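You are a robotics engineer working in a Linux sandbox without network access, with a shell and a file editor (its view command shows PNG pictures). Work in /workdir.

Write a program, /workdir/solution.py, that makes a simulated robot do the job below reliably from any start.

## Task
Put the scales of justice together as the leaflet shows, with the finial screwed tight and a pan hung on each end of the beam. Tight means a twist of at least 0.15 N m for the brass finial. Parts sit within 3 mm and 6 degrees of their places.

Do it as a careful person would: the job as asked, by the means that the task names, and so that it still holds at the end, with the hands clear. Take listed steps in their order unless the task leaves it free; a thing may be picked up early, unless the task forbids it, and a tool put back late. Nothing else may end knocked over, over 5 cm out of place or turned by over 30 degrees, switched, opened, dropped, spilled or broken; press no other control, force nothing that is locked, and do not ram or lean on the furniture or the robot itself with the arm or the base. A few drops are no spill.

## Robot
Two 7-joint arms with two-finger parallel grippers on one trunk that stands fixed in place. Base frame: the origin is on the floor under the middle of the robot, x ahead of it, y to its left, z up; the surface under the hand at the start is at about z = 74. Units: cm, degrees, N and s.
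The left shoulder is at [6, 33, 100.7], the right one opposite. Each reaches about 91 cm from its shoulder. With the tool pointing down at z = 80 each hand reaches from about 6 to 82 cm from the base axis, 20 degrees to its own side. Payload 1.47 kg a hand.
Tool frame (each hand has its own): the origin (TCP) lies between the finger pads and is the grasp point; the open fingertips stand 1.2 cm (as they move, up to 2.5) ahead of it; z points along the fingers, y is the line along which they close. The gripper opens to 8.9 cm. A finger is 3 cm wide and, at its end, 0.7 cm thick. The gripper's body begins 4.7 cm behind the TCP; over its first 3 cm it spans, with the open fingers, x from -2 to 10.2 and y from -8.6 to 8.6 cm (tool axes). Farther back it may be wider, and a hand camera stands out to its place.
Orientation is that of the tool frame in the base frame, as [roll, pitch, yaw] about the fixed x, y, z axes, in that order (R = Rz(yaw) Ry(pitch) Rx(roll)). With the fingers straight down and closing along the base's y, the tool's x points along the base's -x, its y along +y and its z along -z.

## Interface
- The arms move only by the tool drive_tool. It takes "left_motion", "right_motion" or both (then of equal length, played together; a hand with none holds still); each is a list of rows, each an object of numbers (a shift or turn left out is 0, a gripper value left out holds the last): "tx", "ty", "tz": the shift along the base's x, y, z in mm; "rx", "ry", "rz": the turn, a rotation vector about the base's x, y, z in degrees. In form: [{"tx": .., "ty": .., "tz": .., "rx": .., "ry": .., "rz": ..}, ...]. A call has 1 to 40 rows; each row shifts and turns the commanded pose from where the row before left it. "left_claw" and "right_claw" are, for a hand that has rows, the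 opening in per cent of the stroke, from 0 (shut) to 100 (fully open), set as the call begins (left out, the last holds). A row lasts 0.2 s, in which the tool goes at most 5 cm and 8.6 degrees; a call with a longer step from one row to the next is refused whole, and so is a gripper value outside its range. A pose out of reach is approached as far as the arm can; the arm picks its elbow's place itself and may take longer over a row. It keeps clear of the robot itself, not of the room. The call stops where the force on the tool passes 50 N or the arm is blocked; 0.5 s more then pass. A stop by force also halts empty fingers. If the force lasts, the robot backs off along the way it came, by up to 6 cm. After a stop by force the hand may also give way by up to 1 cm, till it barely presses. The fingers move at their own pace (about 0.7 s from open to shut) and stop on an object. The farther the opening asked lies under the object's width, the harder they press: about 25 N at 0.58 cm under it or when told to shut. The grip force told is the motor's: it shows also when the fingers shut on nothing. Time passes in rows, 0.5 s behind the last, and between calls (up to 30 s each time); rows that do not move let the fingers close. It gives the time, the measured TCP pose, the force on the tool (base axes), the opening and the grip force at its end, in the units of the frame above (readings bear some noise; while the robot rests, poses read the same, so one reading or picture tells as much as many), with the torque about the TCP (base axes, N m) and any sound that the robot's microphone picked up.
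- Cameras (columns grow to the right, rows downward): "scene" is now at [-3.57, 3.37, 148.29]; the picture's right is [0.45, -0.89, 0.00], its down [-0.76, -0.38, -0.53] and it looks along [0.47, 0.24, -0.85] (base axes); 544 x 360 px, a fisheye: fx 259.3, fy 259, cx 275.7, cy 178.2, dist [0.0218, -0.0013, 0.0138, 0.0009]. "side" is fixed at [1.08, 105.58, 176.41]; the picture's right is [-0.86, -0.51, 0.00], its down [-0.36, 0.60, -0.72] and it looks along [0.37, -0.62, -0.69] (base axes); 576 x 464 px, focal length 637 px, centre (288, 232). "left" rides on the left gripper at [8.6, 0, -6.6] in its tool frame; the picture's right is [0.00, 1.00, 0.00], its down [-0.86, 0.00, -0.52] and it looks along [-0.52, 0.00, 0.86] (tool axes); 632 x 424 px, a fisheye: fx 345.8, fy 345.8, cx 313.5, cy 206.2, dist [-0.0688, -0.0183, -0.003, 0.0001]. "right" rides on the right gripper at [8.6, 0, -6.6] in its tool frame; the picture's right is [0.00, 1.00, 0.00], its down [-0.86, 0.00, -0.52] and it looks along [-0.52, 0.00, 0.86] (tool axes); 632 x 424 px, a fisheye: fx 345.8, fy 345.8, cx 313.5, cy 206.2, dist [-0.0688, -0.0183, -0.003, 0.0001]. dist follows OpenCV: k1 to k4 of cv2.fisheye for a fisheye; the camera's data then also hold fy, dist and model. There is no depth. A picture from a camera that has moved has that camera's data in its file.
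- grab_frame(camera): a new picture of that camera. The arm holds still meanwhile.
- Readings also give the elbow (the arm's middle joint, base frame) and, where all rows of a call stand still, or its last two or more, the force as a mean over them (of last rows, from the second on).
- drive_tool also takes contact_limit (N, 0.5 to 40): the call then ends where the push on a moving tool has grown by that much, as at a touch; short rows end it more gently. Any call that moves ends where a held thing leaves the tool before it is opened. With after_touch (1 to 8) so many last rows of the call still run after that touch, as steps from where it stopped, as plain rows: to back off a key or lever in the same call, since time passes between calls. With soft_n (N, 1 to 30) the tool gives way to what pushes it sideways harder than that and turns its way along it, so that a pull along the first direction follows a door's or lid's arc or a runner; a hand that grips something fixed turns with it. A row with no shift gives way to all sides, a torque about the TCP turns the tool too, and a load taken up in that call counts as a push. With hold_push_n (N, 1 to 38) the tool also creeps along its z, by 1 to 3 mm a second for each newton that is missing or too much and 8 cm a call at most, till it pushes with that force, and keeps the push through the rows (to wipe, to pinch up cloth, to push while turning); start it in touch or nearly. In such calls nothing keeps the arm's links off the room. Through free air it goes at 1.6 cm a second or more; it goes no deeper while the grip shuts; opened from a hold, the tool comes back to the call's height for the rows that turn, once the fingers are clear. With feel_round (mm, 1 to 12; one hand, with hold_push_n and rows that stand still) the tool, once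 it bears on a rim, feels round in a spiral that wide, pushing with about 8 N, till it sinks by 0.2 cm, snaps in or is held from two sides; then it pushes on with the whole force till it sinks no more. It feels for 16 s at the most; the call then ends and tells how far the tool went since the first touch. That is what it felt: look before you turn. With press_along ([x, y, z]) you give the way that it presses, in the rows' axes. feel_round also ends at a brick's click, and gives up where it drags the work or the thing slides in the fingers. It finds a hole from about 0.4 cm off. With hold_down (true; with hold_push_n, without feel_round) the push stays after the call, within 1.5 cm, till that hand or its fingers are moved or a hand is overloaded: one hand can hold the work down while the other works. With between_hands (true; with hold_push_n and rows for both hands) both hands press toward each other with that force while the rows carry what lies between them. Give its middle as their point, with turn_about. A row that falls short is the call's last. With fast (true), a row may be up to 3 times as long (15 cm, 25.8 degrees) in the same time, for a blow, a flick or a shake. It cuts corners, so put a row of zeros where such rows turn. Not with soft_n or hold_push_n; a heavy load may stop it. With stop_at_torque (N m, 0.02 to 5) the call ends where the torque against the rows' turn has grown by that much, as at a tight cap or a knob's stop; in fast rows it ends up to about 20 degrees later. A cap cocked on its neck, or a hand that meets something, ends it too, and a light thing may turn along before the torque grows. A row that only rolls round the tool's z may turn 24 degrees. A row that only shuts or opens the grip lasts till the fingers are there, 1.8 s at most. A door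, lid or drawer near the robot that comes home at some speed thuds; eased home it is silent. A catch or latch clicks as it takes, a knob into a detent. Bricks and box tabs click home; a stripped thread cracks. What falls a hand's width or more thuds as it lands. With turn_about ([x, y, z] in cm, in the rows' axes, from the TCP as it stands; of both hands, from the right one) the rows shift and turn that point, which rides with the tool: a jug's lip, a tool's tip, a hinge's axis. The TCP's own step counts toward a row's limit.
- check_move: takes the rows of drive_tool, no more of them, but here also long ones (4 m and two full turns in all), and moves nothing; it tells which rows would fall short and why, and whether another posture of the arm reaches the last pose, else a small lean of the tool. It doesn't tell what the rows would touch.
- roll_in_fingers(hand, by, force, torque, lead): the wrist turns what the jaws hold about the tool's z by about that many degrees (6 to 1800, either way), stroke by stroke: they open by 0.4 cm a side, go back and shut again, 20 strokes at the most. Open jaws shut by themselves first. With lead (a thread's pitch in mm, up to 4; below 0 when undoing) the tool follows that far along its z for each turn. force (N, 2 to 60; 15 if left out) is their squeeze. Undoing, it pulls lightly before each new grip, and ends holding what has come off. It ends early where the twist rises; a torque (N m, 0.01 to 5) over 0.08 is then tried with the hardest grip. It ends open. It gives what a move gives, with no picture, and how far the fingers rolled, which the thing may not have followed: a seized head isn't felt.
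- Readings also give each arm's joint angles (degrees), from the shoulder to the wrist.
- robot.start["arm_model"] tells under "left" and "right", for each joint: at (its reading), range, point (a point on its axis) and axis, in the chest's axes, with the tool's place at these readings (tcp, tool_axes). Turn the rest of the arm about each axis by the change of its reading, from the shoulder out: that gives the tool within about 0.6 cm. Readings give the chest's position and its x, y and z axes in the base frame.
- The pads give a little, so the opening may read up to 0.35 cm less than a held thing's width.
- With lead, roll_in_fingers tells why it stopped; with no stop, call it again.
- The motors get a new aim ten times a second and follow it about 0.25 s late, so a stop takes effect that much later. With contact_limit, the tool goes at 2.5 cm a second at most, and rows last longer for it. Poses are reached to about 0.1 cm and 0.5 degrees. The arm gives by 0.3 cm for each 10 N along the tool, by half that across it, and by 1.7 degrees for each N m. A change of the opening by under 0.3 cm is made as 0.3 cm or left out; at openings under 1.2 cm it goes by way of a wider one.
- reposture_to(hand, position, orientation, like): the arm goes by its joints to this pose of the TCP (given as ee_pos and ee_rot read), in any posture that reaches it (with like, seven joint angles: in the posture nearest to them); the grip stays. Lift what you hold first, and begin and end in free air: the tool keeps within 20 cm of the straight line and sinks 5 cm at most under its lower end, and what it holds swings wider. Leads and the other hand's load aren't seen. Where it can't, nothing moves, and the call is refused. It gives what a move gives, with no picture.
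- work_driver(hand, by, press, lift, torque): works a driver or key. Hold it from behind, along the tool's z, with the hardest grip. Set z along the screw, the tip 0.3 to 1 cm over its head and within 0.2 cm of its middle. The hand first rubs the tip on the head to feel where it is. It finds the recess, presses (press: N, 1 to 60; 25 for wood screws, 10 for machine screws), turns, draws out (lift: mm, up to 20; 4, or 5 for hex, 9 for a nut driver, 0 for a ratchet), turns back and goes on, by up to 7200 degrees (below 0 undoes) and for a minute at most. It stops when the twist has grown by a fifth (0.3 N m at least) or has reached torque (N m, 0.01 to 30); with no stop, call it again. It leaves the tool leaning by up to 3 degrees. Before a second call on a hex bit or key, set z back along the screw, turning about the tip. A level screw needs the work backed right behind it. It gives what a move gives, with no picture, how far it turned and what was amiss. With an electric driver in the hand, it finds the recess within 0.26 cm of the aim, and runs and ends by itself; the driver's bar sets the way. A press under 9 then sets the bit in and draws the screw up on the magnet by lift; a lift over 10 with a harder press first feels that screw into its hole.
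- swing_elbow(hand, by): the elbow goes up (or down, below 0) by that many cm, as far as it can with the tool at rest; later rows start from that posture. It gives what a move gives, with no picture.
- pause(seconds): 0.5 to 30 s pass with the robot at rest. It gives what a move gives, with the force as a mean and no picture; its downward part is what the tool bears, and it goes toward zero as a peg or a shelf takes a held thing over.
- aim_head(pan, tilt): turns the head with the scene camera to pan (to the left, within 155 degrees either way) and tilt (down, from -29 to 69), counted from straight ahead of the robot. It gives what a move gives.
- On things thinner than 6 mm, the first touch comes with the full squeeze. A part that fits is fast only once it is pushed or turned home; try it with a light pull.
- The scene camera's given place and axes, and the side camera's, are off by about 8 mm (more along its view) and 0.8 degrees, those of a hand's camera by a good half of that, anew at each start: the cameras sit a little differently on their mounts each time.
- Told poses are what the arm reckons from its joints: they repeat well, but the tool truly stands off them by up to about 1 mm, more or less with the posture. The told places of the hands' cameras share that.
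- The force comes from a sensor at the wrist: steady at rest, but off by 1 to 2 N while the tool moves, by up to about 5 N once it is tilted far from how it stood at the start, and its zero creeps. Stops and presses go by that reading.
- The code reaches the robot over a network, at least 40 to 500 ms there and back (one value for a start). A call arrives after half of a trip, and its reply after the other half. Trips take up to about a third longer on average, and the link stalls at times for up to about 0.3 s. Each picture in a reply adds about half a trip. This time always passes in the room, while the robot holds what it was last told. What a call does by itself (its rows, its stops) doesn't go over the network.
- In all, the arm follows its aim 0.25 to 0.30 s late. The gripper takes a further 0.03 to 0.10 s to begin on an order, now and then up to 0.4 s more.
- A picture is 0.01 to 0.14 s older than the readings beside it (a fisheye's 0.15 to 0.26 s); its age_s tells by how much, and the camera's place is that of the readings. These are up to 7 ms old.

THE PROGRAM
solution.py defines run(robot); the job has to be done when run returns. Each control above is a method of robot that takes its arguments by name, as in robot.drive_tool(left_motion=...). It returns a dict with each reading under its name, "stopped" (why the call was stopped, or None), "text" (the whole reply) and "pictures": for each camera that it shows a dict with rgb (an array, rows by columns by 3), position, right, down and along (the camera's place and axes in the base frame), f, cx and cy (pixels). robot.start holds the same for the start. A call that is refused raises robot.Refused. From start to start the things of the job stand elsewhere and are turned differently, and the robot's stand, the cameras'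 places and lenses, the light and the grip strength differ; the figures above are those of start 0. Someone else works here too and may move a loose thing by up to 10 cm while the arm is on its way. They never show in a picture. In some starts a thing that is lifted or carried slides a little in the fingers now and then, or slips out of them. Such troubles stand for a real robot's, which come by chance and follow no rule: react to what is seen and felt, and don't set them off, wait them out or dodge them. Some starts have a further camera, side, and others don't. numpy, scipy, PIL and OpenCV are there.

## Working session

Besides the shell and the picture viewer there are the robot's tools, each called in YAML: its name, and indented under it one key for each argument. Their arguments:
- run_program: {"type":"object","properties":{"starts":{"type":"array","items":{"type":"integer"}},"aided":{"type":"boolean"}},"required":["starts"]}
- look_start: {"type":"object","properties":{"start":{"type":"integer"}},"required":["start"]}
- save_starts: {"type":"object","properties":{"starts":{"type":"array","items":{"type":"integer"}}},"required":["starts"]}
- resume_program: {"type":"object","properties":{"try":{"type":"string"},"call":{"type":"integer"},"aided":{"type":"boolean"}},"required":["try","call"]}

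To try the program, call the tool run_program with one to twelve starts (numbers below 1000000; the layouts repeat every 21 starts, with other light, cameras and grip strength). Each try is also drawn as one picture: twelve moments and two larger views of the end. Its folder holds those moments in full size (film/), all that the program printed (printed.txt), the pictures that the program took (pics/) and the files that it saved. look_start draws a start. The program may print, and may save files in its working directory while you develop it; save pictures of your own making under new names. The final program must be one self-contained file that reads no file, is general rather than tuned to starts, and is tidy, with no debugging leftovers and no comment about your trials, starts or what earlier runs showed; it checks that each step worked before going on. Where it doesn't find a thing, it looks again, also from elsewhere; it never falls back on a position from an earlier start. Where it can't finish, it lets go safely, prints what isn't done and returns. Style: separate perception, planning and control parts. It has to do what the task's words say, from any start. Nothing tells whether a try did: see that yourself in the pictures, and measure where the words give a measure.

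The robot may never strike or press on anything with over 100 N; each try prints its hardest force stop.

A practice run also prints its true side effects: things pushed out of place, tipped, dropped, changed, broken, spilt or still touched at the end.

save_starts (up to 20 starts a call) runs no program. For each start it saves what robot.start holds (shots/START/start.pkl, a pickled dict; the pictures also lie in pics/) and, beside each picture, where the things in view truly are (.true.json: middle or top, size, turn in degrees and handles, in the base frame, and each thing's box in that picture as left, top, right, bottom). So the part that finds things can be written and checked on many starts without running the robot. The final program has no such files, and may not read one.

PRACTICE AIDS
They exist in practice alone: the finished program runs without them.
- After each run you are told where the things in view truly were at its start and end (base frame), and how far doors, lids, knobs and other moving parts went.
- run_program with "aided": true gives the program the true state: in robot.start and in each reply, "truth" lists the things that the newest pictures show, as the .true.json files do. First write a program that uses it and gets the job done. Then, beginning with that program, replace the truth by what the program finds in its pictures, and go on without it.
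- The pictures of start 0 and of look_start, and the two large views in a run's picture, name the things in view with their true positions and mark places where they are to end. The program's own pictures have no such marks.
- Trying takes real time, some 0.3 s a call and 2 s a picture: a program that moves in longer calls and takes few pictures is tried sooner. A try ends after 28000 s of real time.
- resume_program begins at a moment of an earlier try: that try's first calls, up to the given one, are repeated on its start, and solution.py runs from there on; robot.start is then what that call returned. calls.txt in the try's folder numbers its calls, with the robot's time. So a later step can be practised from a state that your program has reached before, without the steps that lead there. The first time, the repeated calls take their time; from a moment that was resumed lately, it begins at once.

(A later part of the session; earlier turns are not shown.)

run_program:
  starts: [32]
  aided: true

```text
start 32: the program ran to its end; ended at 45 s after 40 calls; force stops 0; side effects: none; picture: runs/019_start32/film.png
truly, at the start (base frame, cm): marble plinth middle [64.3, 18.4, 82.2], turned 158.0 degrees; reeded column middle [43.7, 28.6, 79.5], turned 103.0 degrees; balance beam middle [63.5, -17.8, 75.2], turned -148.0 degrees; hanging pan middle [73.5, 30.8, 78.3], turned 97.0 degrees; hanging pan middle [79.2, 4.1, 78.3], turned -95.0 degrees; brass finial middle [73.1, 42.7, 75.2], turned 90.0 degrees
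truly, at the end (base frame, cm): marble plinth middle [64.3, 18.4, 82.2], turned 158.0 degrees; reeded column middle [43.7, 28.6, 79.5], turned 103.0 degrees; balance beam middle [63.5, -17.8, 75.2], turned -148.0 degrees; hanging pan middle [73.5, 30.8, 78.3], turned 97.0 degrees; hanging pan middle [79.2, 4.1, 78.3], turned -95.0 degrees; brass finial middle [73.1, 42.7, 75.2], turned 90.0 degrees; leaflet middle [97.8, 8.7, 87.3], turned -84.0 degrees
```

```bash
cd /workdir && cat runs/019_start32/out.txt
```

```text
[ 15 -15  -5] 10 {} err [-0.01  0.08 -0.06] [-0.   0.2  0. ] [ 152.8  -34.7 -117.7   89.7  -31.4   75.  -140.7]
[0 0 0] 1 {} err [-0.05  0.04 -0.03] [-0.  0.  0.] [ 152.6  -34.5 -117.6   90.   -31.4   74.8 -140.7]
[0 0 0] 1 {} err [-0.05  0.04 -0.03] [-0.  0.  0.] [ 152.6  -34.5 -117.6   90.   -31.4   74.8 -140.7]
[0 0 0] 1 {} err [-0.05  0.05 -0.03] [-0.  0.  0.] [ 152.6  -34.5 -117.6   90.   -31.4   74.8 -140.7]
[ 0.   0.  -0.2] 1 {} err [-0.03  0.06 -0.01] [-0.  0.  0.] [ 152.6  -34.7 -117.6   90.2  -31.6   74.6 -140.6]
[ 0.   0.  -0.2] 1 {} err [-0.01  0.02 -0.05] [-0.  0.  0.] [ 152.6  -34.8 -117.6   90.4  -31.7   74.3 -140.5]
[ 0.   0.  -0.2] 1 {} err [-0.02  0.05  0.04] [-0.  0.  0.] [ 152.5  -34.9 -117.7   90.5  -31.8   74.2 -140.4]
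[ 0.   0.  -0.2] 1 {} err [-0.03  0.07  0.02] [-0.  0.  0.] [ 152.5  -35.  -117.7   90.8  -31.9   73.9 -140.3]
[ 0.   0.  -0.2] 1 {} err [-0.03 -0.03  0.05] [-0.   0.  -0.1] [ 153.2  -34.4 -119.    91.   -31.1   73.3 -140.8]
[ 0.   0.  -0.2] 1 {} err [-0.03  0.05  0.02] [-0.  0.  0.] [ 153.1  -34.5 -119.    91.3  -31.2   73.  -140.7]
[ 0.   0.  -0.2] 1 {} err [-0.03  0.05  0.  ] [-0.  0.  0.] [ 153.1  -34.7 -119.    91.5  -31.4   72.7 -140.6]
[ 0.   0.  -0.2] 1 {} err [-0.02  0.04  0.01] [-0.  0.  0.] [ 153.1  -34.8 -119.    91.7  -31.6   72.5 -140.5]
[0.03 0.   0.  ] 1 {} err [-0.06  0.03  0.03] [-0.  0.  0.] [ 153.1  -34.8 -119.    91.7  -31.5   72.5 -140.5]
[0.03 0.   0.  ] 1 {} err [-0.09  0.03  0.02] [-0.  0.  0.] [ 153.1  -34.8 -119.    91.7  -31.5   72.5 -140.5]
[0.03 0.   0.  ] 1 {} err [ 0.04 -0.01  0.01] [-0.  0.  0.] [ 153.4  -35.1 -119.2   91.3  -31.7   72.7 -140.5]
[0.03 0.   0.  ] 1 {} err [-0.   -0.02  0.02] [-0.  0.  0.] [ 153.4  -35.  -119.2   91.3  -31.7   72.6 -140.5]
[0.03 0.   0.  ] 1 {} err [-0.03 -0.02  0.02] [-0.  0.  0.] [ 153.4  -35.  -119.2   91.3  -31.7   72.6 -140.5]
[0.03 0.   0.  ] 1 {} err [0.03 0.03 0.03] [-0.  0.  0.] [ 153.4  -35.2 -119.2   91.1  -31.8   72.7 -140.6]
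[0.03 0.   0.  ] 1 {} err [-0.01  0.02  0.03] [-0.  0.  0.] [ 153.4  -35.2 -119.2   91.1  -31.8   72.7 -140.5]
[0.03 0.   0.  ] 1 {} err [-0.04  0.03  0.03] [-0.  0.  0.] [ 153.4  -35.2 -119.2   91.1  -31.8   72.7 -140.5]
[ 0.01 -0.01  0.04] 1 {} err [-0.05  0.03 -0.01] [-0.  0.  0.] [ 153.4  -35.2 -119.2   91.1  -31.8   72.7 -140.5]
[ 0.01 -0.04  0.03] 1 {} err [-0.02 -0.02  0.06] [-0.  0.  0.] [ 153.7  -35.3 -119.3   90.7  -31.8   73.  -140.5]
[ 0.09  0.07 -0.05] 1 {} err [-0.01 -0.02 -0.02] [-0.  0.  0.] [ 153.7  -35.5 -119.4   90.6  -32.    72.9 -140.5]
[-0.09 -0.04  0.  ] 1 {} err [-0.02 -0.01 -0.04] [-0.  0.  0.] [ 153.6  -35.4 -119.2   90.9  -31.9   72.8 -140.5]
[-0.16 -0.02 -0.09] 1 {} err [-0.02  0.04  0.04] [-0.  0.  0.] [ 153.2  -35.1 -119.    91.4  -31.8   72.6 -140.4]
[-0.05 -0.04 -0.02] 1 {} err [-0.01 -0.04  0.09] [-0.  0.  0.] [ 153.3  -35.1 -119.    91.4  -31.8   72.6 -140.3]
[ 0.03  0.07 -0.01] 1 {} err [ 0.03  0.03 -0.04] [-0.  0.  0.] [ 153.1  -35.2 -119.    91.5  -31.9   72.5 -140.4]
[ 0.1  -0.05  0.02] 1 {} err [-0.05 -0.03  0.03] [-0.  0.  0.] [ 153.4  -35.3 -119.    91.2  -31.9   72.7 -140.3]
[0.  0.  1.5] 6 {'contact_limit': 3} err [ 0.    0.05 -0.02] [-0.  0.  0.] [ 153.2  -34.8 -118.2   89.6  -31.5   74.7 -140.8]
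[ 0.   0.  -1.5] 6 {'contact_limit': 3} err [0.01 0.02 0.02] [-0.  0.  0.] [ 153.1  -35.7 -118.4   91.1  -32.5   73.  -140.1]
[0.  0.  1.5] 6 {'contact_limit': 3} err [0.01 0.06 0.07] [-0.  0.  0.] [ 153.5  -34.4 -118.8   89.6  -30.9   74.6 -141.1]
[ 0.   0.  -1.5] 6 {'contact_limit': 3} err [-0.03  0.05 -0.04] [-0.  0.  0.] [ 153.3  -35.4 -119.    91.2  -32.1   72.7 -140.3]
[0.  0.  1.5] 6 {'contact_limit': 3} err [ 0.01  0.01 -0.03] [-0.  0.  0.] [ 153.2  -34.9 -118.1   89.5  -31.6   74.7 -140.7]
[ 0.   0.  -1.5] 6 {'contact_limit': 3} err [0.   0.   0.02] [-0.  0.  0.] [ 153.   -35.8 -118.3   91.1  -32.6   73.  -140. ]
[0 3 0] 3 {} err [-0.05 -0.06  0.03] [-0.   0.  -0.1] [ 148.2  -33.6 -117.7   94.1  -31.1   71.5 -143.3]
[ 0 -3  0] 3 {} err [-0.02  0.05 -0.03] [0.1 0.  0. ] [ 152.9  -35.8 -118.3   91.2  -32.7   72.9 -139.9]
[0 3 0] 3 {} err [-0.03 -0.04  0.01] [-0.   0.  -0.1] [ 148.4  -33.8 -117.8   93.9  -31.2   71.6 -143.2]
[ 0 -3  0] 3 {} err [-0.03  0.06 -0.04] [0.1 0.  0. ] [ 152.9  -35.8 -118.3   91.2  -32.7   72.9 -139.9]
[0 3 0] 3 {} err [-0.05 -0.02 -0.02] [-0.   0.  -0.1] [ 148.3  -33.6 -117.8   94.1  -31.1   71.5 -143.3]
[ 0 -3  0] 3 {} err [-0.03 -0.01 -0.03] [0.1 0.  0. ] [ 153.1  -35.8 -118.4   91.1  -32.6   73.  -139.9]
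```

```bash
cd /workdir && ls && wc -l src/*.py && cat build.sh && cat src/a_geometry.py src/b_shapes.py
```

```text
__pycache__
base.py
build.sh
dev.py
exp1.py
exp2.py
exp3.py
exp4.py
exp5.py
fit1.py
fit2.py
fitdev.py
kin.py
log.py
mont.py
pics
rect.py
runs
shots
solution.py
src
start0
t.py
v
xlib.py
   99 src/a_geometry.py
  236 src/b_shapes.py
  269 src/c_vision.py
  358 src/d_scene.py
   77 src/e_kinematics.py
   90 src/f_grasps.py
  277 src/g_planner.py
  100 src/h_control.py
  350 src/i_job.py
 1856 total
#!/bin/bash
# usage: build.sh [extra dev files...]
cd /workdir; cat src/*.py "$@" > solution.py; python3 -m py_compile solution.py
"""Put the scales of justice together: column, beam, finial and two pans.

Perception fits known shapes to the hand cameras' pictures, planning chooses
grasps and clear paths for both arms, and control carries them out and checks
each step by touch and by sight.  Lengths are in cm; poses are 4 x 4 matrices.
"""

from collections import namedtuple

import cv2
import numpy as np
from scipy.sparse.csgraph import dijkstra
from scipy.spatial import cKDTree
from scipy.spatial.transform import Rotation

HANDS = ("left", "right")


class Trouble(Exception):
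    """A step did not go as planned."""


# ---------------------------------------------------------------------------
# Geometry
# ---------------------------------------------------------------------------

X, Y, Z = np.eye(3)


def unit(v):
    v = np.asarray(v, float)
    return v / (np.linalg.norm(v, axis=-1, keepdims=True) + 1e-12)


def pose(R=np.eye(3), p=(0, 0, 0)):
    T = np.zeros(np.broadcast_shapes(np.shape(R)[:-2], np.shape(p)[:-1]) + (4, 4))
    T[..., :3, :3], T[..., :3, 3], T[..., 3, 3] = R, p, 1
    return T


def shift(x=0.0, y=0.0, z=0.0):
    return pose(p=(x, y, z))


def turn(axis, degrees):
    return pose(Rotation.from_rotvec(np.multiply.outer(np.radians(degrees), unit(axis))).as_matrix())


def inv(T):
    return np.linalg.inv(T)


def apply(T, points):
    """Points under one pose, or a list of points under each of many poses."""
    moved = np.asarray(points, float) @ np.swapaxes(T[..., :3, :3], -1, -2)
    return moved + (T[:3, 3] if T.ndim == 2 else T[..., None, :3, 3])


def twist(v):
    """The pose for a shift (cm) and a rotation vector (rad)."""
    return pose(Rotation.from_rotvec(v[3:]).as_matrix(), v[:3])


def rotation_vector(start, end):
    """The turn from one pose to another about the base's axes, in degrees."""
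    return Rotation.from_matrix(end[:3, :3] @ start[:3, :3].T).as_rotvec(degrees=True)


def apart(a, b):
    """The distance (cm) and the angle (degrees) between two poses."""
    return np.linalg.norm(a[:3, 3] - b[:3, 3]), np.linalg.norm(rotation_vector(a, b))


def between(a, b, shares):
    """Poses on the straight way from a to b."""
    turns = Rotation.from_rotvec(np.multiply.outer(shares, rotation_vector(a, b)), degrees=True).as_matrix()
    return pose(turns @ a[:3, :3], a[:3, 3] + np.multiply.outer(shares, b[:3, 3] - a[:3, 3]))


def line(a, b, step=1.5):
    """Closely spaced poses from a to b, without a itself."""
    distance, angle = apart(a, b)
    return between(a, b, np.linspace(0, 1, 2 + int(max(distance / step, angle / 6)))[1:])


def lean(T):
    """The angle between a pose's z axis and the vertical, in degrees."""
    return np.degrees(np.arccos(np.clip(T[..., 2, 2], -1, 1)))


def heading(T):
    return np.degrees(np.arctan2(T[1, 0], T[0, 0]))


def hand_down(position, azimuth=0.0, tilt=0.0):
    """A tool pointing down, its camera towards the azimuth, its fingers tilted that way."""
    return shift(*position) @ turn(Z, azimuth) @ turn(Y, -tilt) @ turn(X, 180)


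# ---------------------------------------------------------------------------
# Shapes of the parts (each has its origin in the middle of its underside)
# ---------------------------------------------------------------------------

STEP_TOP = 3.0           # upper step of the plinth
ROD_TOP = 14.85          # shoulder between the flat rod and its threaded stud
THREAD_TOP = 15.5        # where the finial comes to rest before it is screwed
STUD_TOP = 16.4
COLUMN_HEIGHT = 11.0
BEAM_HEIGHT = 0.95
PIN_SPAN = 8.5           # from the middle of the beam to a pin
PIN_TOP = 2.5
BOSS_BOTTOM, BOSS_TOP = 7.5, 8.6
FINIAL_DRUM = 1.7
FINIAL_RADIUS = 1.225


def circle(count):
    angle = np.arange(count) * 2 * np.pi / max(count, 1)
    return np.c_[np.cos(angle), np.sin(angle), np.zeros(count)]


def segment(a, b, count):
    """Sample points on a straight edge and its direction at each."""
    a, b = np.array(a, float), np.array(b, float)
    steps = (np.arange(count)[:, None] + 1) / (count + 1)
    return a + steps * (b - a), np.tile(unit(b - a), (count, 1))


def joined(edges):
    return np.vstack([points for points, _ in edges]), np.vstack([directions for _, directions in edges])


def rectangle(length, width):
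    return np.array([(-1, -1), (1, -1), (1, 1), (-1, 1)]) * (length / 2, width / 2)


class Prism:
    """A convex prism along a frame's z; samples are per long, short and upright edge."""

    def __init__(self, outline, low, high, samples=(0, 0, 0), frame=np.eye(4)):
        outline = np.array(outline, float)
        following = np.roll(outline, -1, axis=0)
        side = unit(following - outline)
        normals = np.c_[side[:, 1], -side[:, 0], np.zeros(len(side))]
        self.normals = np.vstack([normals, Z, -Z]) @ frame[:3, :3].T
        self.offsets = np.r_[(normals[:, :2] * outline).sum(1), high, -low] + self.normals @ frame[:3, 3]
        self.corners = apply(frame, [(*p, z) for z in (low, high) for p in outline])
        edges = []
        for i, (a, b) in enumerate(zip(outline, following)):
            edges += [segment((*a, z), (*b, z), samples[i % 2]) for z in (low, high)]
            edges.append(segment((*a, low), (*a, high), samples[2]))
        points, directions = joined(edges)
        self.edges = apply(frame, points), directions @ frame[:3, :3].T

    def contour(self, eye):
        return self.edges


class Cone:
    """A cone frustum; samples are per side line, rims per end circle."""

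    def __init__(self, a, b, radius_a, radius_b, samples=0, rims=(0, 0)):
        self.a, self.b = np.array(a, float), np.array(b, float)
        self.radii, self.samples = (radius_a, radius_b), samples
        w = unit(self.b - self.a)
        u = unit(np.cross(w, X if abs(w[0]) < 0.9 else Y))
        self.axes = np.array([u, np.cross(w, u), w])
        self.slope = (radius_b - radius_a) / np.linalg.norm(self.b - self.a)
        spokes = circle(16) @ self.axes
        normals = unit(spokes - self.slope * w)
        self.normals = np.vstack([normals, w, -w])
        self.offsets = np.r_[(normals * (self.a + 0.98 * radius_a * spokes)).sum(1), w @ self.b, -w @ self.a]
        self.corners = np.vstack([self.a + radius_a * spokes, self.b + radius_b * spokes])
        rings = [circle(count) @ self.axes for count in rims]
        self.rims = (np.vstack([self.a + radius_a * rings[0], self.b + radius_b * rings[1]]),
                     np.cross(w, np.vstack(rings)))

    def contour(self, eye):
        x, y, h = self.axes @ (eye - self.a)
        cosine = (self.radii[0] + self.slope * h) / (np.hypot(x, y) + 1e-9)
        edges = [self.rims]
        if abs(cosine) < 0.95:
            for angle in np.arctan2(y, x) + np.array([1, -1]) * np.arccos(cosine):
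                spoke = np.cos(angle) * self.axes[0] + np.sin(angle) * self.axes[1]
                edges.append(segment(self.a + self.radii[0] * spoke, self.b + self.radii[1] * spoke, self.samples))
        return joined(edges)


def drum(low, high, radius_low, radius_high, samples=0, rims=(0, 0), x=0.0):
    return Cone((x, 0, low), (x, 0, high), radius_low, radius_high, samples, rims)


def round_hole(radius, z, count):
    return radius * circle(count) + z * Z, np.cross(Z, circle(count))


def slot_hole(length, width, z):
    corners = rectangle(length, width)
    return joined([segment((*corners[i], z), (*corners[(i + 1) % 4], z), (8, 4)[i % 2]) for i in range(4)])


def surface(solid, spacing):
    """Points spread over the sides and both ends of a solid."""
    def spread(a, b):
        return np.linspace(a, b, 2 + int(np.linalg.norm(b - a, axis=-1).max() / spacing))

    rings = [spread(ring, np.roll(ring, -1, axis=0)) for ring in solid.corners.reshape(2, -1, 3)]
    count = min(len(ring) for ring in rings)
    low, high = (np.linspace(ring[0], ring[-1], count).reshape(-1, 3) for ring in rings)
    sheets = [spread(low, high)] + [spread(ring, ring * 0 + ring.mean(0)) for ring in (low, high)]
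    return np.vstack([sheet.reshape(-1, 3) for sheet in sheets])


class Shape:
    """A union of convex solids, with the outlines of the holes in them."""

    def __init__(self, solids, holes=(), spacing=None):
        self.solids, self.holes = solids, list(holes)
        self.corners = np.vstack([solid.corners for solid in solids])
        self.splits = np.cumsum([len(solid.corners) for solid in solids])[:-1]
        self.middle = (self.corners.min(0) + self.corners.max(0)) / 2
        if spacing:
            points = np.vstack([self.corners] + [surface(solid, spacing) for solid in solids])
            self.cloud = points[np.unique(np.round(points / spacing), axis=0, return_index=True)[1]]

    def contour(self, eye):
        return joined([solid.contour(eye) for solid in self.solids] + self.holes)

    def hides(self, eye, points):
        """Which points the shape covers, seen from the eye."""
        hidden = np.zeros(len(points), bool)
        for solid in self.solids:
            rate = (points - eye) @ solid.normals.T
            rate[np.abs(rate) < 1e-9] = 1e-9
            crossing = (solid.offsets - 0.01 - solid.normals @ eye) / rate
            enter = np.where(rate < 0, crossing, 0).max(1)
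            leave = np.where(rate > 0, crossing, 1).min(1)
            hidden |= enter < np.minimum(leave, 1)
        return hidden


def beam_half(side):
    x = side * PIN_SPAN
    arm = side * np.array([(1.45, -0.65), (8.3, -0.38), (8.3, 0.38), (1.45, 0.65)])
    return [Prism(arm, 0.04, BEAM_HEIGHT - 0.04, (20, 0, 0)),
            drum(0.04, BEAM_HEIGHT - 0.04, 0.61, 0.61, 2, (20, 20), x),
            drum(BEAM_HEIGHT - 0.04, 2.1, 0.2, 0.2, 5, x=x),
            drum(2.1, PIN_TOP, 0.2, 0.08, 1, (0, 4), x)]


LEAFLET_WIDTH, LEAFLET_DEPTH, LEAFLET_HEIGHT = 42.2, 15.0, 26.5

SHAPES = {
    "plinth": Shape([Prism(rectangle(13.57, 8.93), 0, 1.95, (36, 24, 4)),
                     Prism(rectangle(8.94, 5.94), 1.95, STEP_TOP - 0.03, (24, 16, 1)),
                     Prism(rectangle(1.0, 0.49), STEP_TOP - 0.03, ROD_TOP, (4, 2, 36)),
                     drum(ROD_TOP, STUD_TOP, 0.225, 0.225, 6, (0, 10))], spacing=0.7),
    "column": Shape([drum(0, 0.53, 1.97, 1.97, 1, (48, 48)),
                     drum(0.53, 1.2, 1.97, 1.27, 2),
                     drum(1.2, 8.9, 1.275, 1.275, 24),
                     drum(8.9, 9.5, 1.15, 1.15, 1),
                     drum(9.5, 10.43, 1.15, 1.645, 2),
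                     drum(10.43, COLUMN_HEIGHT, 1.645, 1.645, 2, (48, 48))],
                    [round_hole(0.57, COLUMN_HEIGHT, 20), round_hole(0.57, 0, 20)], spacing=0.6),
    "beam": Shape([Prism(rectangle(2.92, 1.95), 0.02, BEAM_HEIGHT - 0.02, (10, 7, 2))] + beam_half(1) + beam_half(-1),
                  [slot_hole(1.02, 0.52, BEAM_HEIGHT - 0.02), slot_hole(1.02, 0.52, 0.02)], spacing=0.45),
    "finial": Shape([drum(0, FINIAL_DRUM, FINIAL_RADIUS, FINIAL_RADIUS, 10, (40, 40)),
                     drum(FINIAL_DRUM, 2.05, FINIAL_RADIUS, 0.55, 2),
                     drum(2.05, 2.74, 0.55, 0.9, 3),
                     drum(2.74, 3.4, 0.9, 0.51, 3),
                     drum(3.4, 3.84, 0.51, 0.05, 2)],
                    [round_hole(0.26, 0, 10)], spacing=0.5),
    "pan": Shape([drum(0, 0.84, 2.4, 3.4, 0, (0, 80)),
                  drum(BOSS_BOTTOM, BOSS_TOP, 1.09, 1.09, 4, (36, 36))]
                 + [Cone((0, side * 3.23, 0.84), (0, side * 1.09, 7.9), 0.118, 0.118, 20) for side in (1, -1)],
                 [round_hole(0.29, BOSS_TOP, 14)], spacing=0.5),
    # The leaflet leans on a stand behind its lower edge, which lies along y.
    "leaflet": Shape([Prism([(0, 0), (LEAFLET_DEPTH + 4, 0), (LEAFLET_DEPTH + 0.5, LEAFLET_HEIGHT),
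                             (LEAFLET_DEPTH, LEAFLET_HEIGHT)], -LEAFLET_WIDTH / 2, LEAFLET_WIDTH / 2,
                            frame=turn(X, 90))], spacing=2.5),
}
ROUND = ("column", "finial")


def symmetries(kind):
    """The turns about its own axis that leave a part as it is."""
    return turn(Z, np.arange(0, 360, 15 if kind in ROUND else 180))


def resting(kind, attitude):
    """The pose of a part that lies in this attitude on the plane z = 0, its middle over the origin."""
    shape = SHAPES[kind]
    return shift(*-apply(attitude, shape.middle)[:2], -apply(attitude, shape.corners)[:, 2].min()) @ attitude


# How each part can rest on the table, with the headings that look different.
RESTS = {
    "plinth": [(np.eye(4), range(0, 180, 10))],
    "column": [(np.eye(4), [0]), (turn(Y, 91.8), range(0, 360, 12)), (turn(Y, 180), [0])],
    "beam": [(np.eye(4), range(0, 180, 5)), (turn(X, 90), range(0, 360, 6)), (turn(X, 121), range(0, 360, 6))],
    "finial": [(turn(Y, 90), range(0, 360, 15)), (np.eye(4), [0])],
    "pan": [(np.eye(4), range(0, 180, 10))]
    + [(turn(Y, 106.6) @ turn(Z, roll), range(0, 360, 15)) for roll in (0, 45, 90, 135)],
}

FINGER_HALF_WIDTH = 1.55
FULL_OPENING = 8.9
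CAMERA_BOX = ((3.0, 10.5), (-2.3, 2.3), (-11.5, -5.2))


def fingertip(opening):
    """How far the fingertips stand ahead of the TCP; they swing on links."""
    return -2.97 + np.sqrt(5.47 ** 2 - (opening - 1.9) ** 2 / 4)


def hand_boxes(opening):
    """The hand in its tool frame as x, y and z spans; the first four boxes are the fingers' ends."""
    tip, gap = fingertip(opening), opening / 2
    wide = (-FINGER_HALF_WIDTH, FINGER_HALF_WIDTH)
    fingers = [(wide, (gap, gap + 0.65), (tip - 3.9, tip)),
               ((-0.85, 0.85), (gap + 0.6, gap + 1.35), (tip - 3.9, tip - 0.6)),
               (wide, (gap, gap + 2.2), (-4.7, tip - 3.8)),
               ((-0.8, 0.8), (gap + 2, 5.6 + 0.36 * opening), (-8.0, tip - 4.8))]
    body = [((-3.0, 3.3), (-5.3, 5.3), (-8.0, -4.7)),
            ((-3.8, 3.8), (-5.3, 5.3), (-16.0, -8.0)),
            ((-5.9, -3.0), (-1.9, 1.9), (-12.2, -7.7)),
            ((-4.5, 4.5), (-4.5, 4.5), (-26.0, -16.0))]
    return np.sort([(x, side * np.array(y), z) for x, y, z in fingers for side in (1, -1)] + body)


def hand_shape(opening, margin):
    return Shape([Prism([(x0, y0), (x1, y0), (x1, y1), (x0, y1)], z0, z1)
                  for (x0, x1), (y0, y1), (z0, z1) in hand_boxes(opening) + (-margin, margin)])
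```

```bash
cd /workdir && cat src/c_vision.py
```

```text
# ---------------------------------------------------------------------------
# Perception: pictures and their cameras
# ---------------------------------------------------------------------------

NOMINAL_TABLE = 74.0
COARSE = 2               # masks and silhouettes use every second pixel


class Calibration:
    """What is known of both hand cameras' mounts and of the table's height."""

    def __init__(self):
        self.mean = np.r_[np.zeros(12), NOMINAL_TABLE]
        self.information = np.diag(np.r_[[0.6] * 3, [0.008] * 3, [0.6] * 3, [0.008] * 3, 0.05] ** -2.0)

    @staticmethod
    def slot(hand):
        return slice(6 * HANDS.index(hand), 6 * HANDS.index(hand) + 6)

    @property
    def table(self):
        return self.mean[12]


class View:
    """A hand camera's picture with its lens, its place and maps of its colours."""

    def __init__(self, hand, picture, calibration, tool, opening):
        self.hand, self.calibration, self.tool = hand, calibration, tool
        self.fingers = hand_shape(opening, 0.12), tool
        self.rgb = np.asarray(picture["rgb"])[..., :3]
        self.size = np.array(self.rgb.shape[1::-1])
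        self.focal = np.array([picture["f"], picture.get("fy", picture["f"])])
        self.centre = np.array([picture["cx"], picture["cy"]])
        self.bend = np.asarray(picture["dist"])
        u, _, vt = np.linalg.svd(np.column_stack([picture[k] for k in ("right", "down", "along")]))
        self.told = pose(u @ vt, picture["position"])
        self.smooth = cv2.GaussianBlur(self.rgb.astype(np.float32), (0, 0), 0.6)
        self.maps = self._colour_maps()
        self.grid = np.stack(np.meshgrid(*(np.arange(0, n, COARSE) for n in self.size)), -1)

    @property
    def pose(self):
        return self.told @ twist(self.calibration.mean[Calibration.slot(self.hand)])

    def _bent(self, angle):
        return angle * np.polyval(np.r_[self.bend[::-1], 1], angle * angle)

    def image(self, points):
        """Pixels of points given in the camera's frame."""
        radius = np.hypot(points[..., 0], points[..., 1]) + 1e-12
        angle = np.arctan2(radius, points[..., 2])
        bent = self._bent(np.minimum(angle, 1.35)) + np.maximum(angle - 1.35, 0)
        return self.centre + self.focal * points[..., :2] * (bent / radius)[..., None]

    def project(self, points):
        return self.image(apply(inv(self.pose), points))

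    def rays(self, pixels):
        flat = (np.asarray(pixels, float) - self.centre) / self.focal
        bent = np.linalg.norm(flat, axis=-1, keepdims=True) + 1e-12
        angles = np.linspace(0, 1.35, 200)
        angle = np.interp(bent, self._bent(angles), angles)
        return np.concatenate([flat / bent * np.sin(angle), np.cos(angle)], -1) @ self.pose[:3, :3].T

    def cast(self, pixels, height):
        """Where the rays through these pixels meet a level plane."""
        eye, ray = self.pose[:3, 3], self.rays(pixels)
        return eye + ray * ((height - eye[2]) / np.minimum(ray[..., 2], -1e-3))[..., None]

    def shows(self, pixels, margin=0):
        inside = ((pixels >= margin) & (pixels <= self.size - 1 - margin)).all(-1)
        return inside & (np.linalg.norm((pixels - self.centre) / self.focal, axis=-1) < 0.93)

    def sample(self, layer, pixels):
        grid = pixels.astype(np.float32).reshape(len(pixels), -1, 2)
        values = cv2.remap(layer, grid[..., 0], grid[..., 1], cv2.INTER_LINEAR, borderMode=cv2.BORDER_REPLICATE)
        return values.reshape(pixels.shape[:-1] + layer.shape[2:])

    def behind(self, shape, T):
        """A coarse mask of the rays that meet a large shape."""
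        eye = self.pose[:3, 3]
        far = eye + 200 * self.rays(self.grid).reshape(-1, 3)
        return shape.hides(apply(inv(T), eye), apply(inv(T), far)).reshape(self.grid.shape[:2])

    def outlines(self, shape, T):
        """The outlines of a small shape's solids, in coarse pixels."""
        pixels = (self.project(apply(T, shape.corners)) / COARSE).astype(np.float32)
        return [cv2.convexHull(part)[:, 0] for part in np.split(pixels, shape.splits)]

    def silhouette(self, shape, T):
        return paint(self.outlines(shape, T), np.zeros(2), self.grid.shape[1::-1])

    def _colour_maps(self):
        """Maps from 0 to 1 for each material, judged against the table's own tint."""
        soft = cv2.GaussianBlur(self.rgb.astype(np.float32), (0, 0), 0.9)
        red, green, blue = np.moveaxis(np.log(soft + 8), -1, 0)
        yellowness, redness, light = green - blue, red - green, soft.mean(-1)
        spots = np.stack(np.meshgrid(np.arange(30, 85, 1.5), np.arange(-35, 68, 1.5), NOMINAL_TABLE), -1).reshape(-1, 3)
        pixels = self.project(spots)
        pixels = pixels[self.shows(pixels)].astype(int)
        if len(pixels) < 50:
            pixels = np.argwhere(light[::8, ::8] >= np.median(light))[:, ::-1] * 8
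        tints = np.array([layer[pixels[:, 1], pixels[:, 0]] for layer in (yellowness, redness, light)]).T
        tints = tints[tints[:, 2] >= 0.5 * np.percentile(tints[:, 2], 75)]
        warmth = tints[:, 0] + tints[:, 1]
        tint = np.median(tints[warmth < np.percentile(warmth, 15) + 0.07], axis=0)
        yellowness, redness, light = yellowness - tint[0], redness - tint[1], light / tint[2]
        warmth = yellowness + redness

        def above(layer, level, width):
            return np.clip((layer - level) / width + 0.5, 0, 1).astype(np.float32)

        lit = above(light, 0.15, 0.1)
        brass = above(warmth, 0.45, 0.3) * above(yellowness, 0.05, 0.1) * above(redness, 0.08, 0.1) * lit
        marble = above(yellowness - redness, 0.085, 0.05) * above(yellowness, 0.06, 0.05) * (1 - brass) * lit
        table = (above(-warmth, -0.12, 0.08) * above(-yellowness, -0.06, 0.05) * above(yellowness, -0.15, 0.05)
                 * above(light, 0.35, 0.1))
        return {"brass": brass, "marble": marble, "table": table}


def paint(outlines, origin, size):
    canvas = np.zeros(tuple(size[::-1]), np.uint8)
    for outline in outlines:
        cv2.fillConvexPoly(canvas, np.round((outline - origin) * 16).astype(np.int32), 1, shift=4)
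    return canvas > 0


def grown(mask, radius):
    kernel = cv2.getStructuringElement(cv2.MORPH_ELLIPSE, (2 * radius + 1,) * 2)
    return cv2.dilate(mask.astype(np.uint8), kernel) > 0


# ---------------------------------------------------------------------------
# Perception: fitting shapes to the edges in pictures
# ---------------------------------------------------------------------------

ARM_SLACK = np.r_[[0.04] * 3, [0.001] * 3]       # how far a told hand pose may be off
EDGE_NOISE = 1.0                                 # px, allowing for neighbours that err alike


class Body:
    """Pieces that move as one, with the doubt about their pose.

    The doubt is a shift (cm) and a turn (rad) in the axes of a frame."""

    def __init__(self, pieces, frame, doubt, grounded=False):
        self.start, self.frame, self.doubt, self.grounded = list(pieces), frame, np.asarray(doubt, float), grounded
        self.motion = np.eye(4)
        self.support = self.edges = 0

    @property
    def pieces(self):
        return [(shape, colour, self.motion @ T) for shape, colour, T in self.start]

    @property
    def fit(self):
        """The share of the visible outline that lies on edges."""
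        return self.support / (self.edges + 10)


class Trace:
    """A piece's visible outline in a view, with the picture sampled across it."""

    def __init__(self, view, camera, piece, screens, reach):
        shape, self.colour, T = piece
        eye = apply(inv(T), camera[:3, 3])
        points, tangents = shape.contour(eye)
        to_camera = inv(camera) @ T
        keep = view.shows(view.image(apply(to_camera, points)), 4) & ~shape.hides(eye, points)
        for other, place in screens:
            keep[keep] = ~other.hides(apply(inv(place), camera[:3, 3]), apply(inv(place) @ T, points[keep]))
        points, tangents = points[keep], tangents[keep]
        across = unit(np.cross(tangents, points - eye))
        behind = [shape.hides(eye, eye + 4 * (points + side * 0.07 * across - eye)) for side in (1, -1)]
        self.inward = behind[0].astype(int) - behind[1]
        self.world, self.local = apply(T, points), apply(to_camera, points)
        self.pixels = view.image(self.local)
        rates = np.stack([view.image(self.local + 0.01 * axis) - self.pixels for axis in np.eye(3)], -1) / 0.01
        along = unit(np.einsum("nij,nj->ni", rates, tangents @ to_camera[:3, :3].T))
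        self.normals = along[:, ::-1] * (1, -1)
        self.gradient = np.einsum("ni,nij->nj", self.normals, rates)
        self.inward = self.inward * np.sign((self.gradient * (across @ to_camera[:3, :3].T)).sum(1))
        self.steps = np.arange(-reach - 1, reach + 1.1, 0.5)
        self.strength = self._strength(view, along) if len(points) else np.zeros((0, len(self.steps)))

    def _strength(self, view, along):
        steps = np.r_[self.steps[0] - 0.5, self.steps, self.steps[-1] + 0.5]
        grid = (self.pixels[:, None, None] + steps[:, None, None] * self.normals[:, None, None]
                + np.array([-1, 0, 1])[:, None] * along[:, None, None])
        colours = view.sample(view.smooth, grid).mean(2)
        change = colours[:, 2:] - colours[:, :-2]
        light = change.mean(2, keepdims=True)
        strength = np.sqrt(light[..., 0] ** 2 + 3 * ((change - light) ** 2).sum(2))
        material = np.pad(view.sample(view.maps[self.colour], grid[:, :, 1]), ((0, 0), (3, 3)), mode="edge")
        entering = (material[:, 8:] - material[:, :-8]) * self.inward[:, None]
        self.belief = np.where(self.inward[:, None] != 0, np.clip(0.4 + entering, 0.15, 1.0), 0.6)
        return strength

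    def best_shift(self, reach):
        """The shift in the picture that lays most of the outline on edges."""
        span = np.arange(-reach, reach + 0.1, 0.5 if reach < 10 else 1.0)
        shifts = np.stack(np.meshgrid(span, span), -1).reshape(-1, 2)
        shifts = shifts[np.linalg.norm(shifts, axis=1) <= reach]
        index = np.round((self.normals @ shifts.T - self.steps[0]) * 2).astype(int)
        return shifts, np.take_along_axis(np.sqrt(self.strength) * self.belief, index, 1).sum(0)

    def offsets(self, shift_px, width):
        """Each sample's distance to its edge in px, and a weight for it."""
        s = self.strength
        peak = (s[:, 1:-1] >= s[:, 2:]) & (s[:, 1:-1] > s[:, :-2]) & (s[:, 1:-1] > 4)
        near = np.exp(-0.5 * ((self.steps[1:-1] - (self.normals @ shift_px)[:, None]) / width) ** 2)
        merit = peak * np.sqrt(s[:, 1:-1]) * self.belief[:, 1:-1] * near
        rows, best = np.arange(len(s)), merit.argmax(1) + 1
        before, top, after = s[rows, best - 1], s[rows, best], s[rows, best + 1]
        offset = self.steps[best] + 0.25 * (before - after) / np.minimum(before - 2 * top + after, -1e-6)
        return offset, (merit.max(1) > 0.05) * np.minimum(1, top / 20)


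def adjust(bodies, views, screens=(), reaches=(8, 5, 3, 2, 2, 2), learn=False):
    """Move the bodies so that their outlines lie on the edges in the views.

    Screens are other (shape, pose) pairs that may hide them. With learn, the
    cameras' mounts and the table's height are improved as well."""
    calibration = views[0].calibration
    first_body = 13 + 6 * len(views)
    prior = np.diag(np.r_[np.zeros(13), np.concatenate([ARM_SLACK] * len(views) + [b.doubt for b in bodies]) ** -2.0])
    prior[:13, :13] = calibration.information if learn else np.eye(13) * 1e12
    state = np.zeros(len(prior))
    for reach in reaches:
        normal, pull = prior.copy(), -prior @ state
        for body in bodies:
            body.support = body.edges = 0
        for v, view in enumerate(views):
            mount, own = Calibration.slot(view.hand), slice(13 + 6 * v, 19 + 6 * v)
            camera = view.pose @ twist(state[mount] + state[own])
            for b, body in enumerate(bodies):
                traces = []
                for i, piece in enumerate(body.pieces):
                    others = [(s, T) for o in bodies for j, (s, _, T) in enumerate(o.pieces) if (o, j) != (body, i)]
                    traces.append(Trace(view, camera, piece, others + list(screens) + [view.fingers], reach))
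                traces = [t for t in traces if len(t.pixels) > 5]
                jump = np.zeros(2)
                if reach > 2 and traces:
                    votes = [t.best_shift(reach) for t in traces]
                    jump = votes[0][0][np.argmax(sum(merit for _, merit in votes))]
                for trace in traces:
                    offset, weight = trace.offsets(jump, 1.5 + 0.1 * reach)
                    body.edges += len(offset)
                    body.support += np.sum((weight > 0) & (np.abs(offset) < 1.0))
                    weight = weight / (1 + ((offset - trace.normals @ jump) / (0.25 * reach)) ** 2) / EDGE_NOISE ** 2
                    rates = np.zeros((len(offset), len(state)))
                    rates[:, mount] = rates[:, own] = -np.c_[trace.gradient, np.cross(trace.local, trace.gradient)]
                    gradient = trace.gradient @ camera[:3, :3].T
                    frame = body.frame @ shift(*state[first_body + 6 * b:][:3])
                    framed = gradient @ frame[:3, :3]
                    rates[:, first_body + 6 * b:][:, :6] = np.c_[framed, np.cross(apply(inv(frame), trace.world), framed)]
                    rates[:, 12] = gradient[:, 2] * body.grounded
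                    normal += rates.T @ (rates * weight[:, None])
                    pull += rates.T @ (weight * offset)
        state += np.linalg.solve(normal, pull)
        for b, body in enumerate(bodies):
            moved = body.frame @ twist(state[first_body + 6 * b:][:6]) @ inv(body.frame)
            body.motion = shift(z=state[12] * body.grounded) @ moved
    if learn:
        calibration.mean += state[:13]
        calibration.information = np.linalg.inv(np.linalg.inv(normal)[:13, :13])
```

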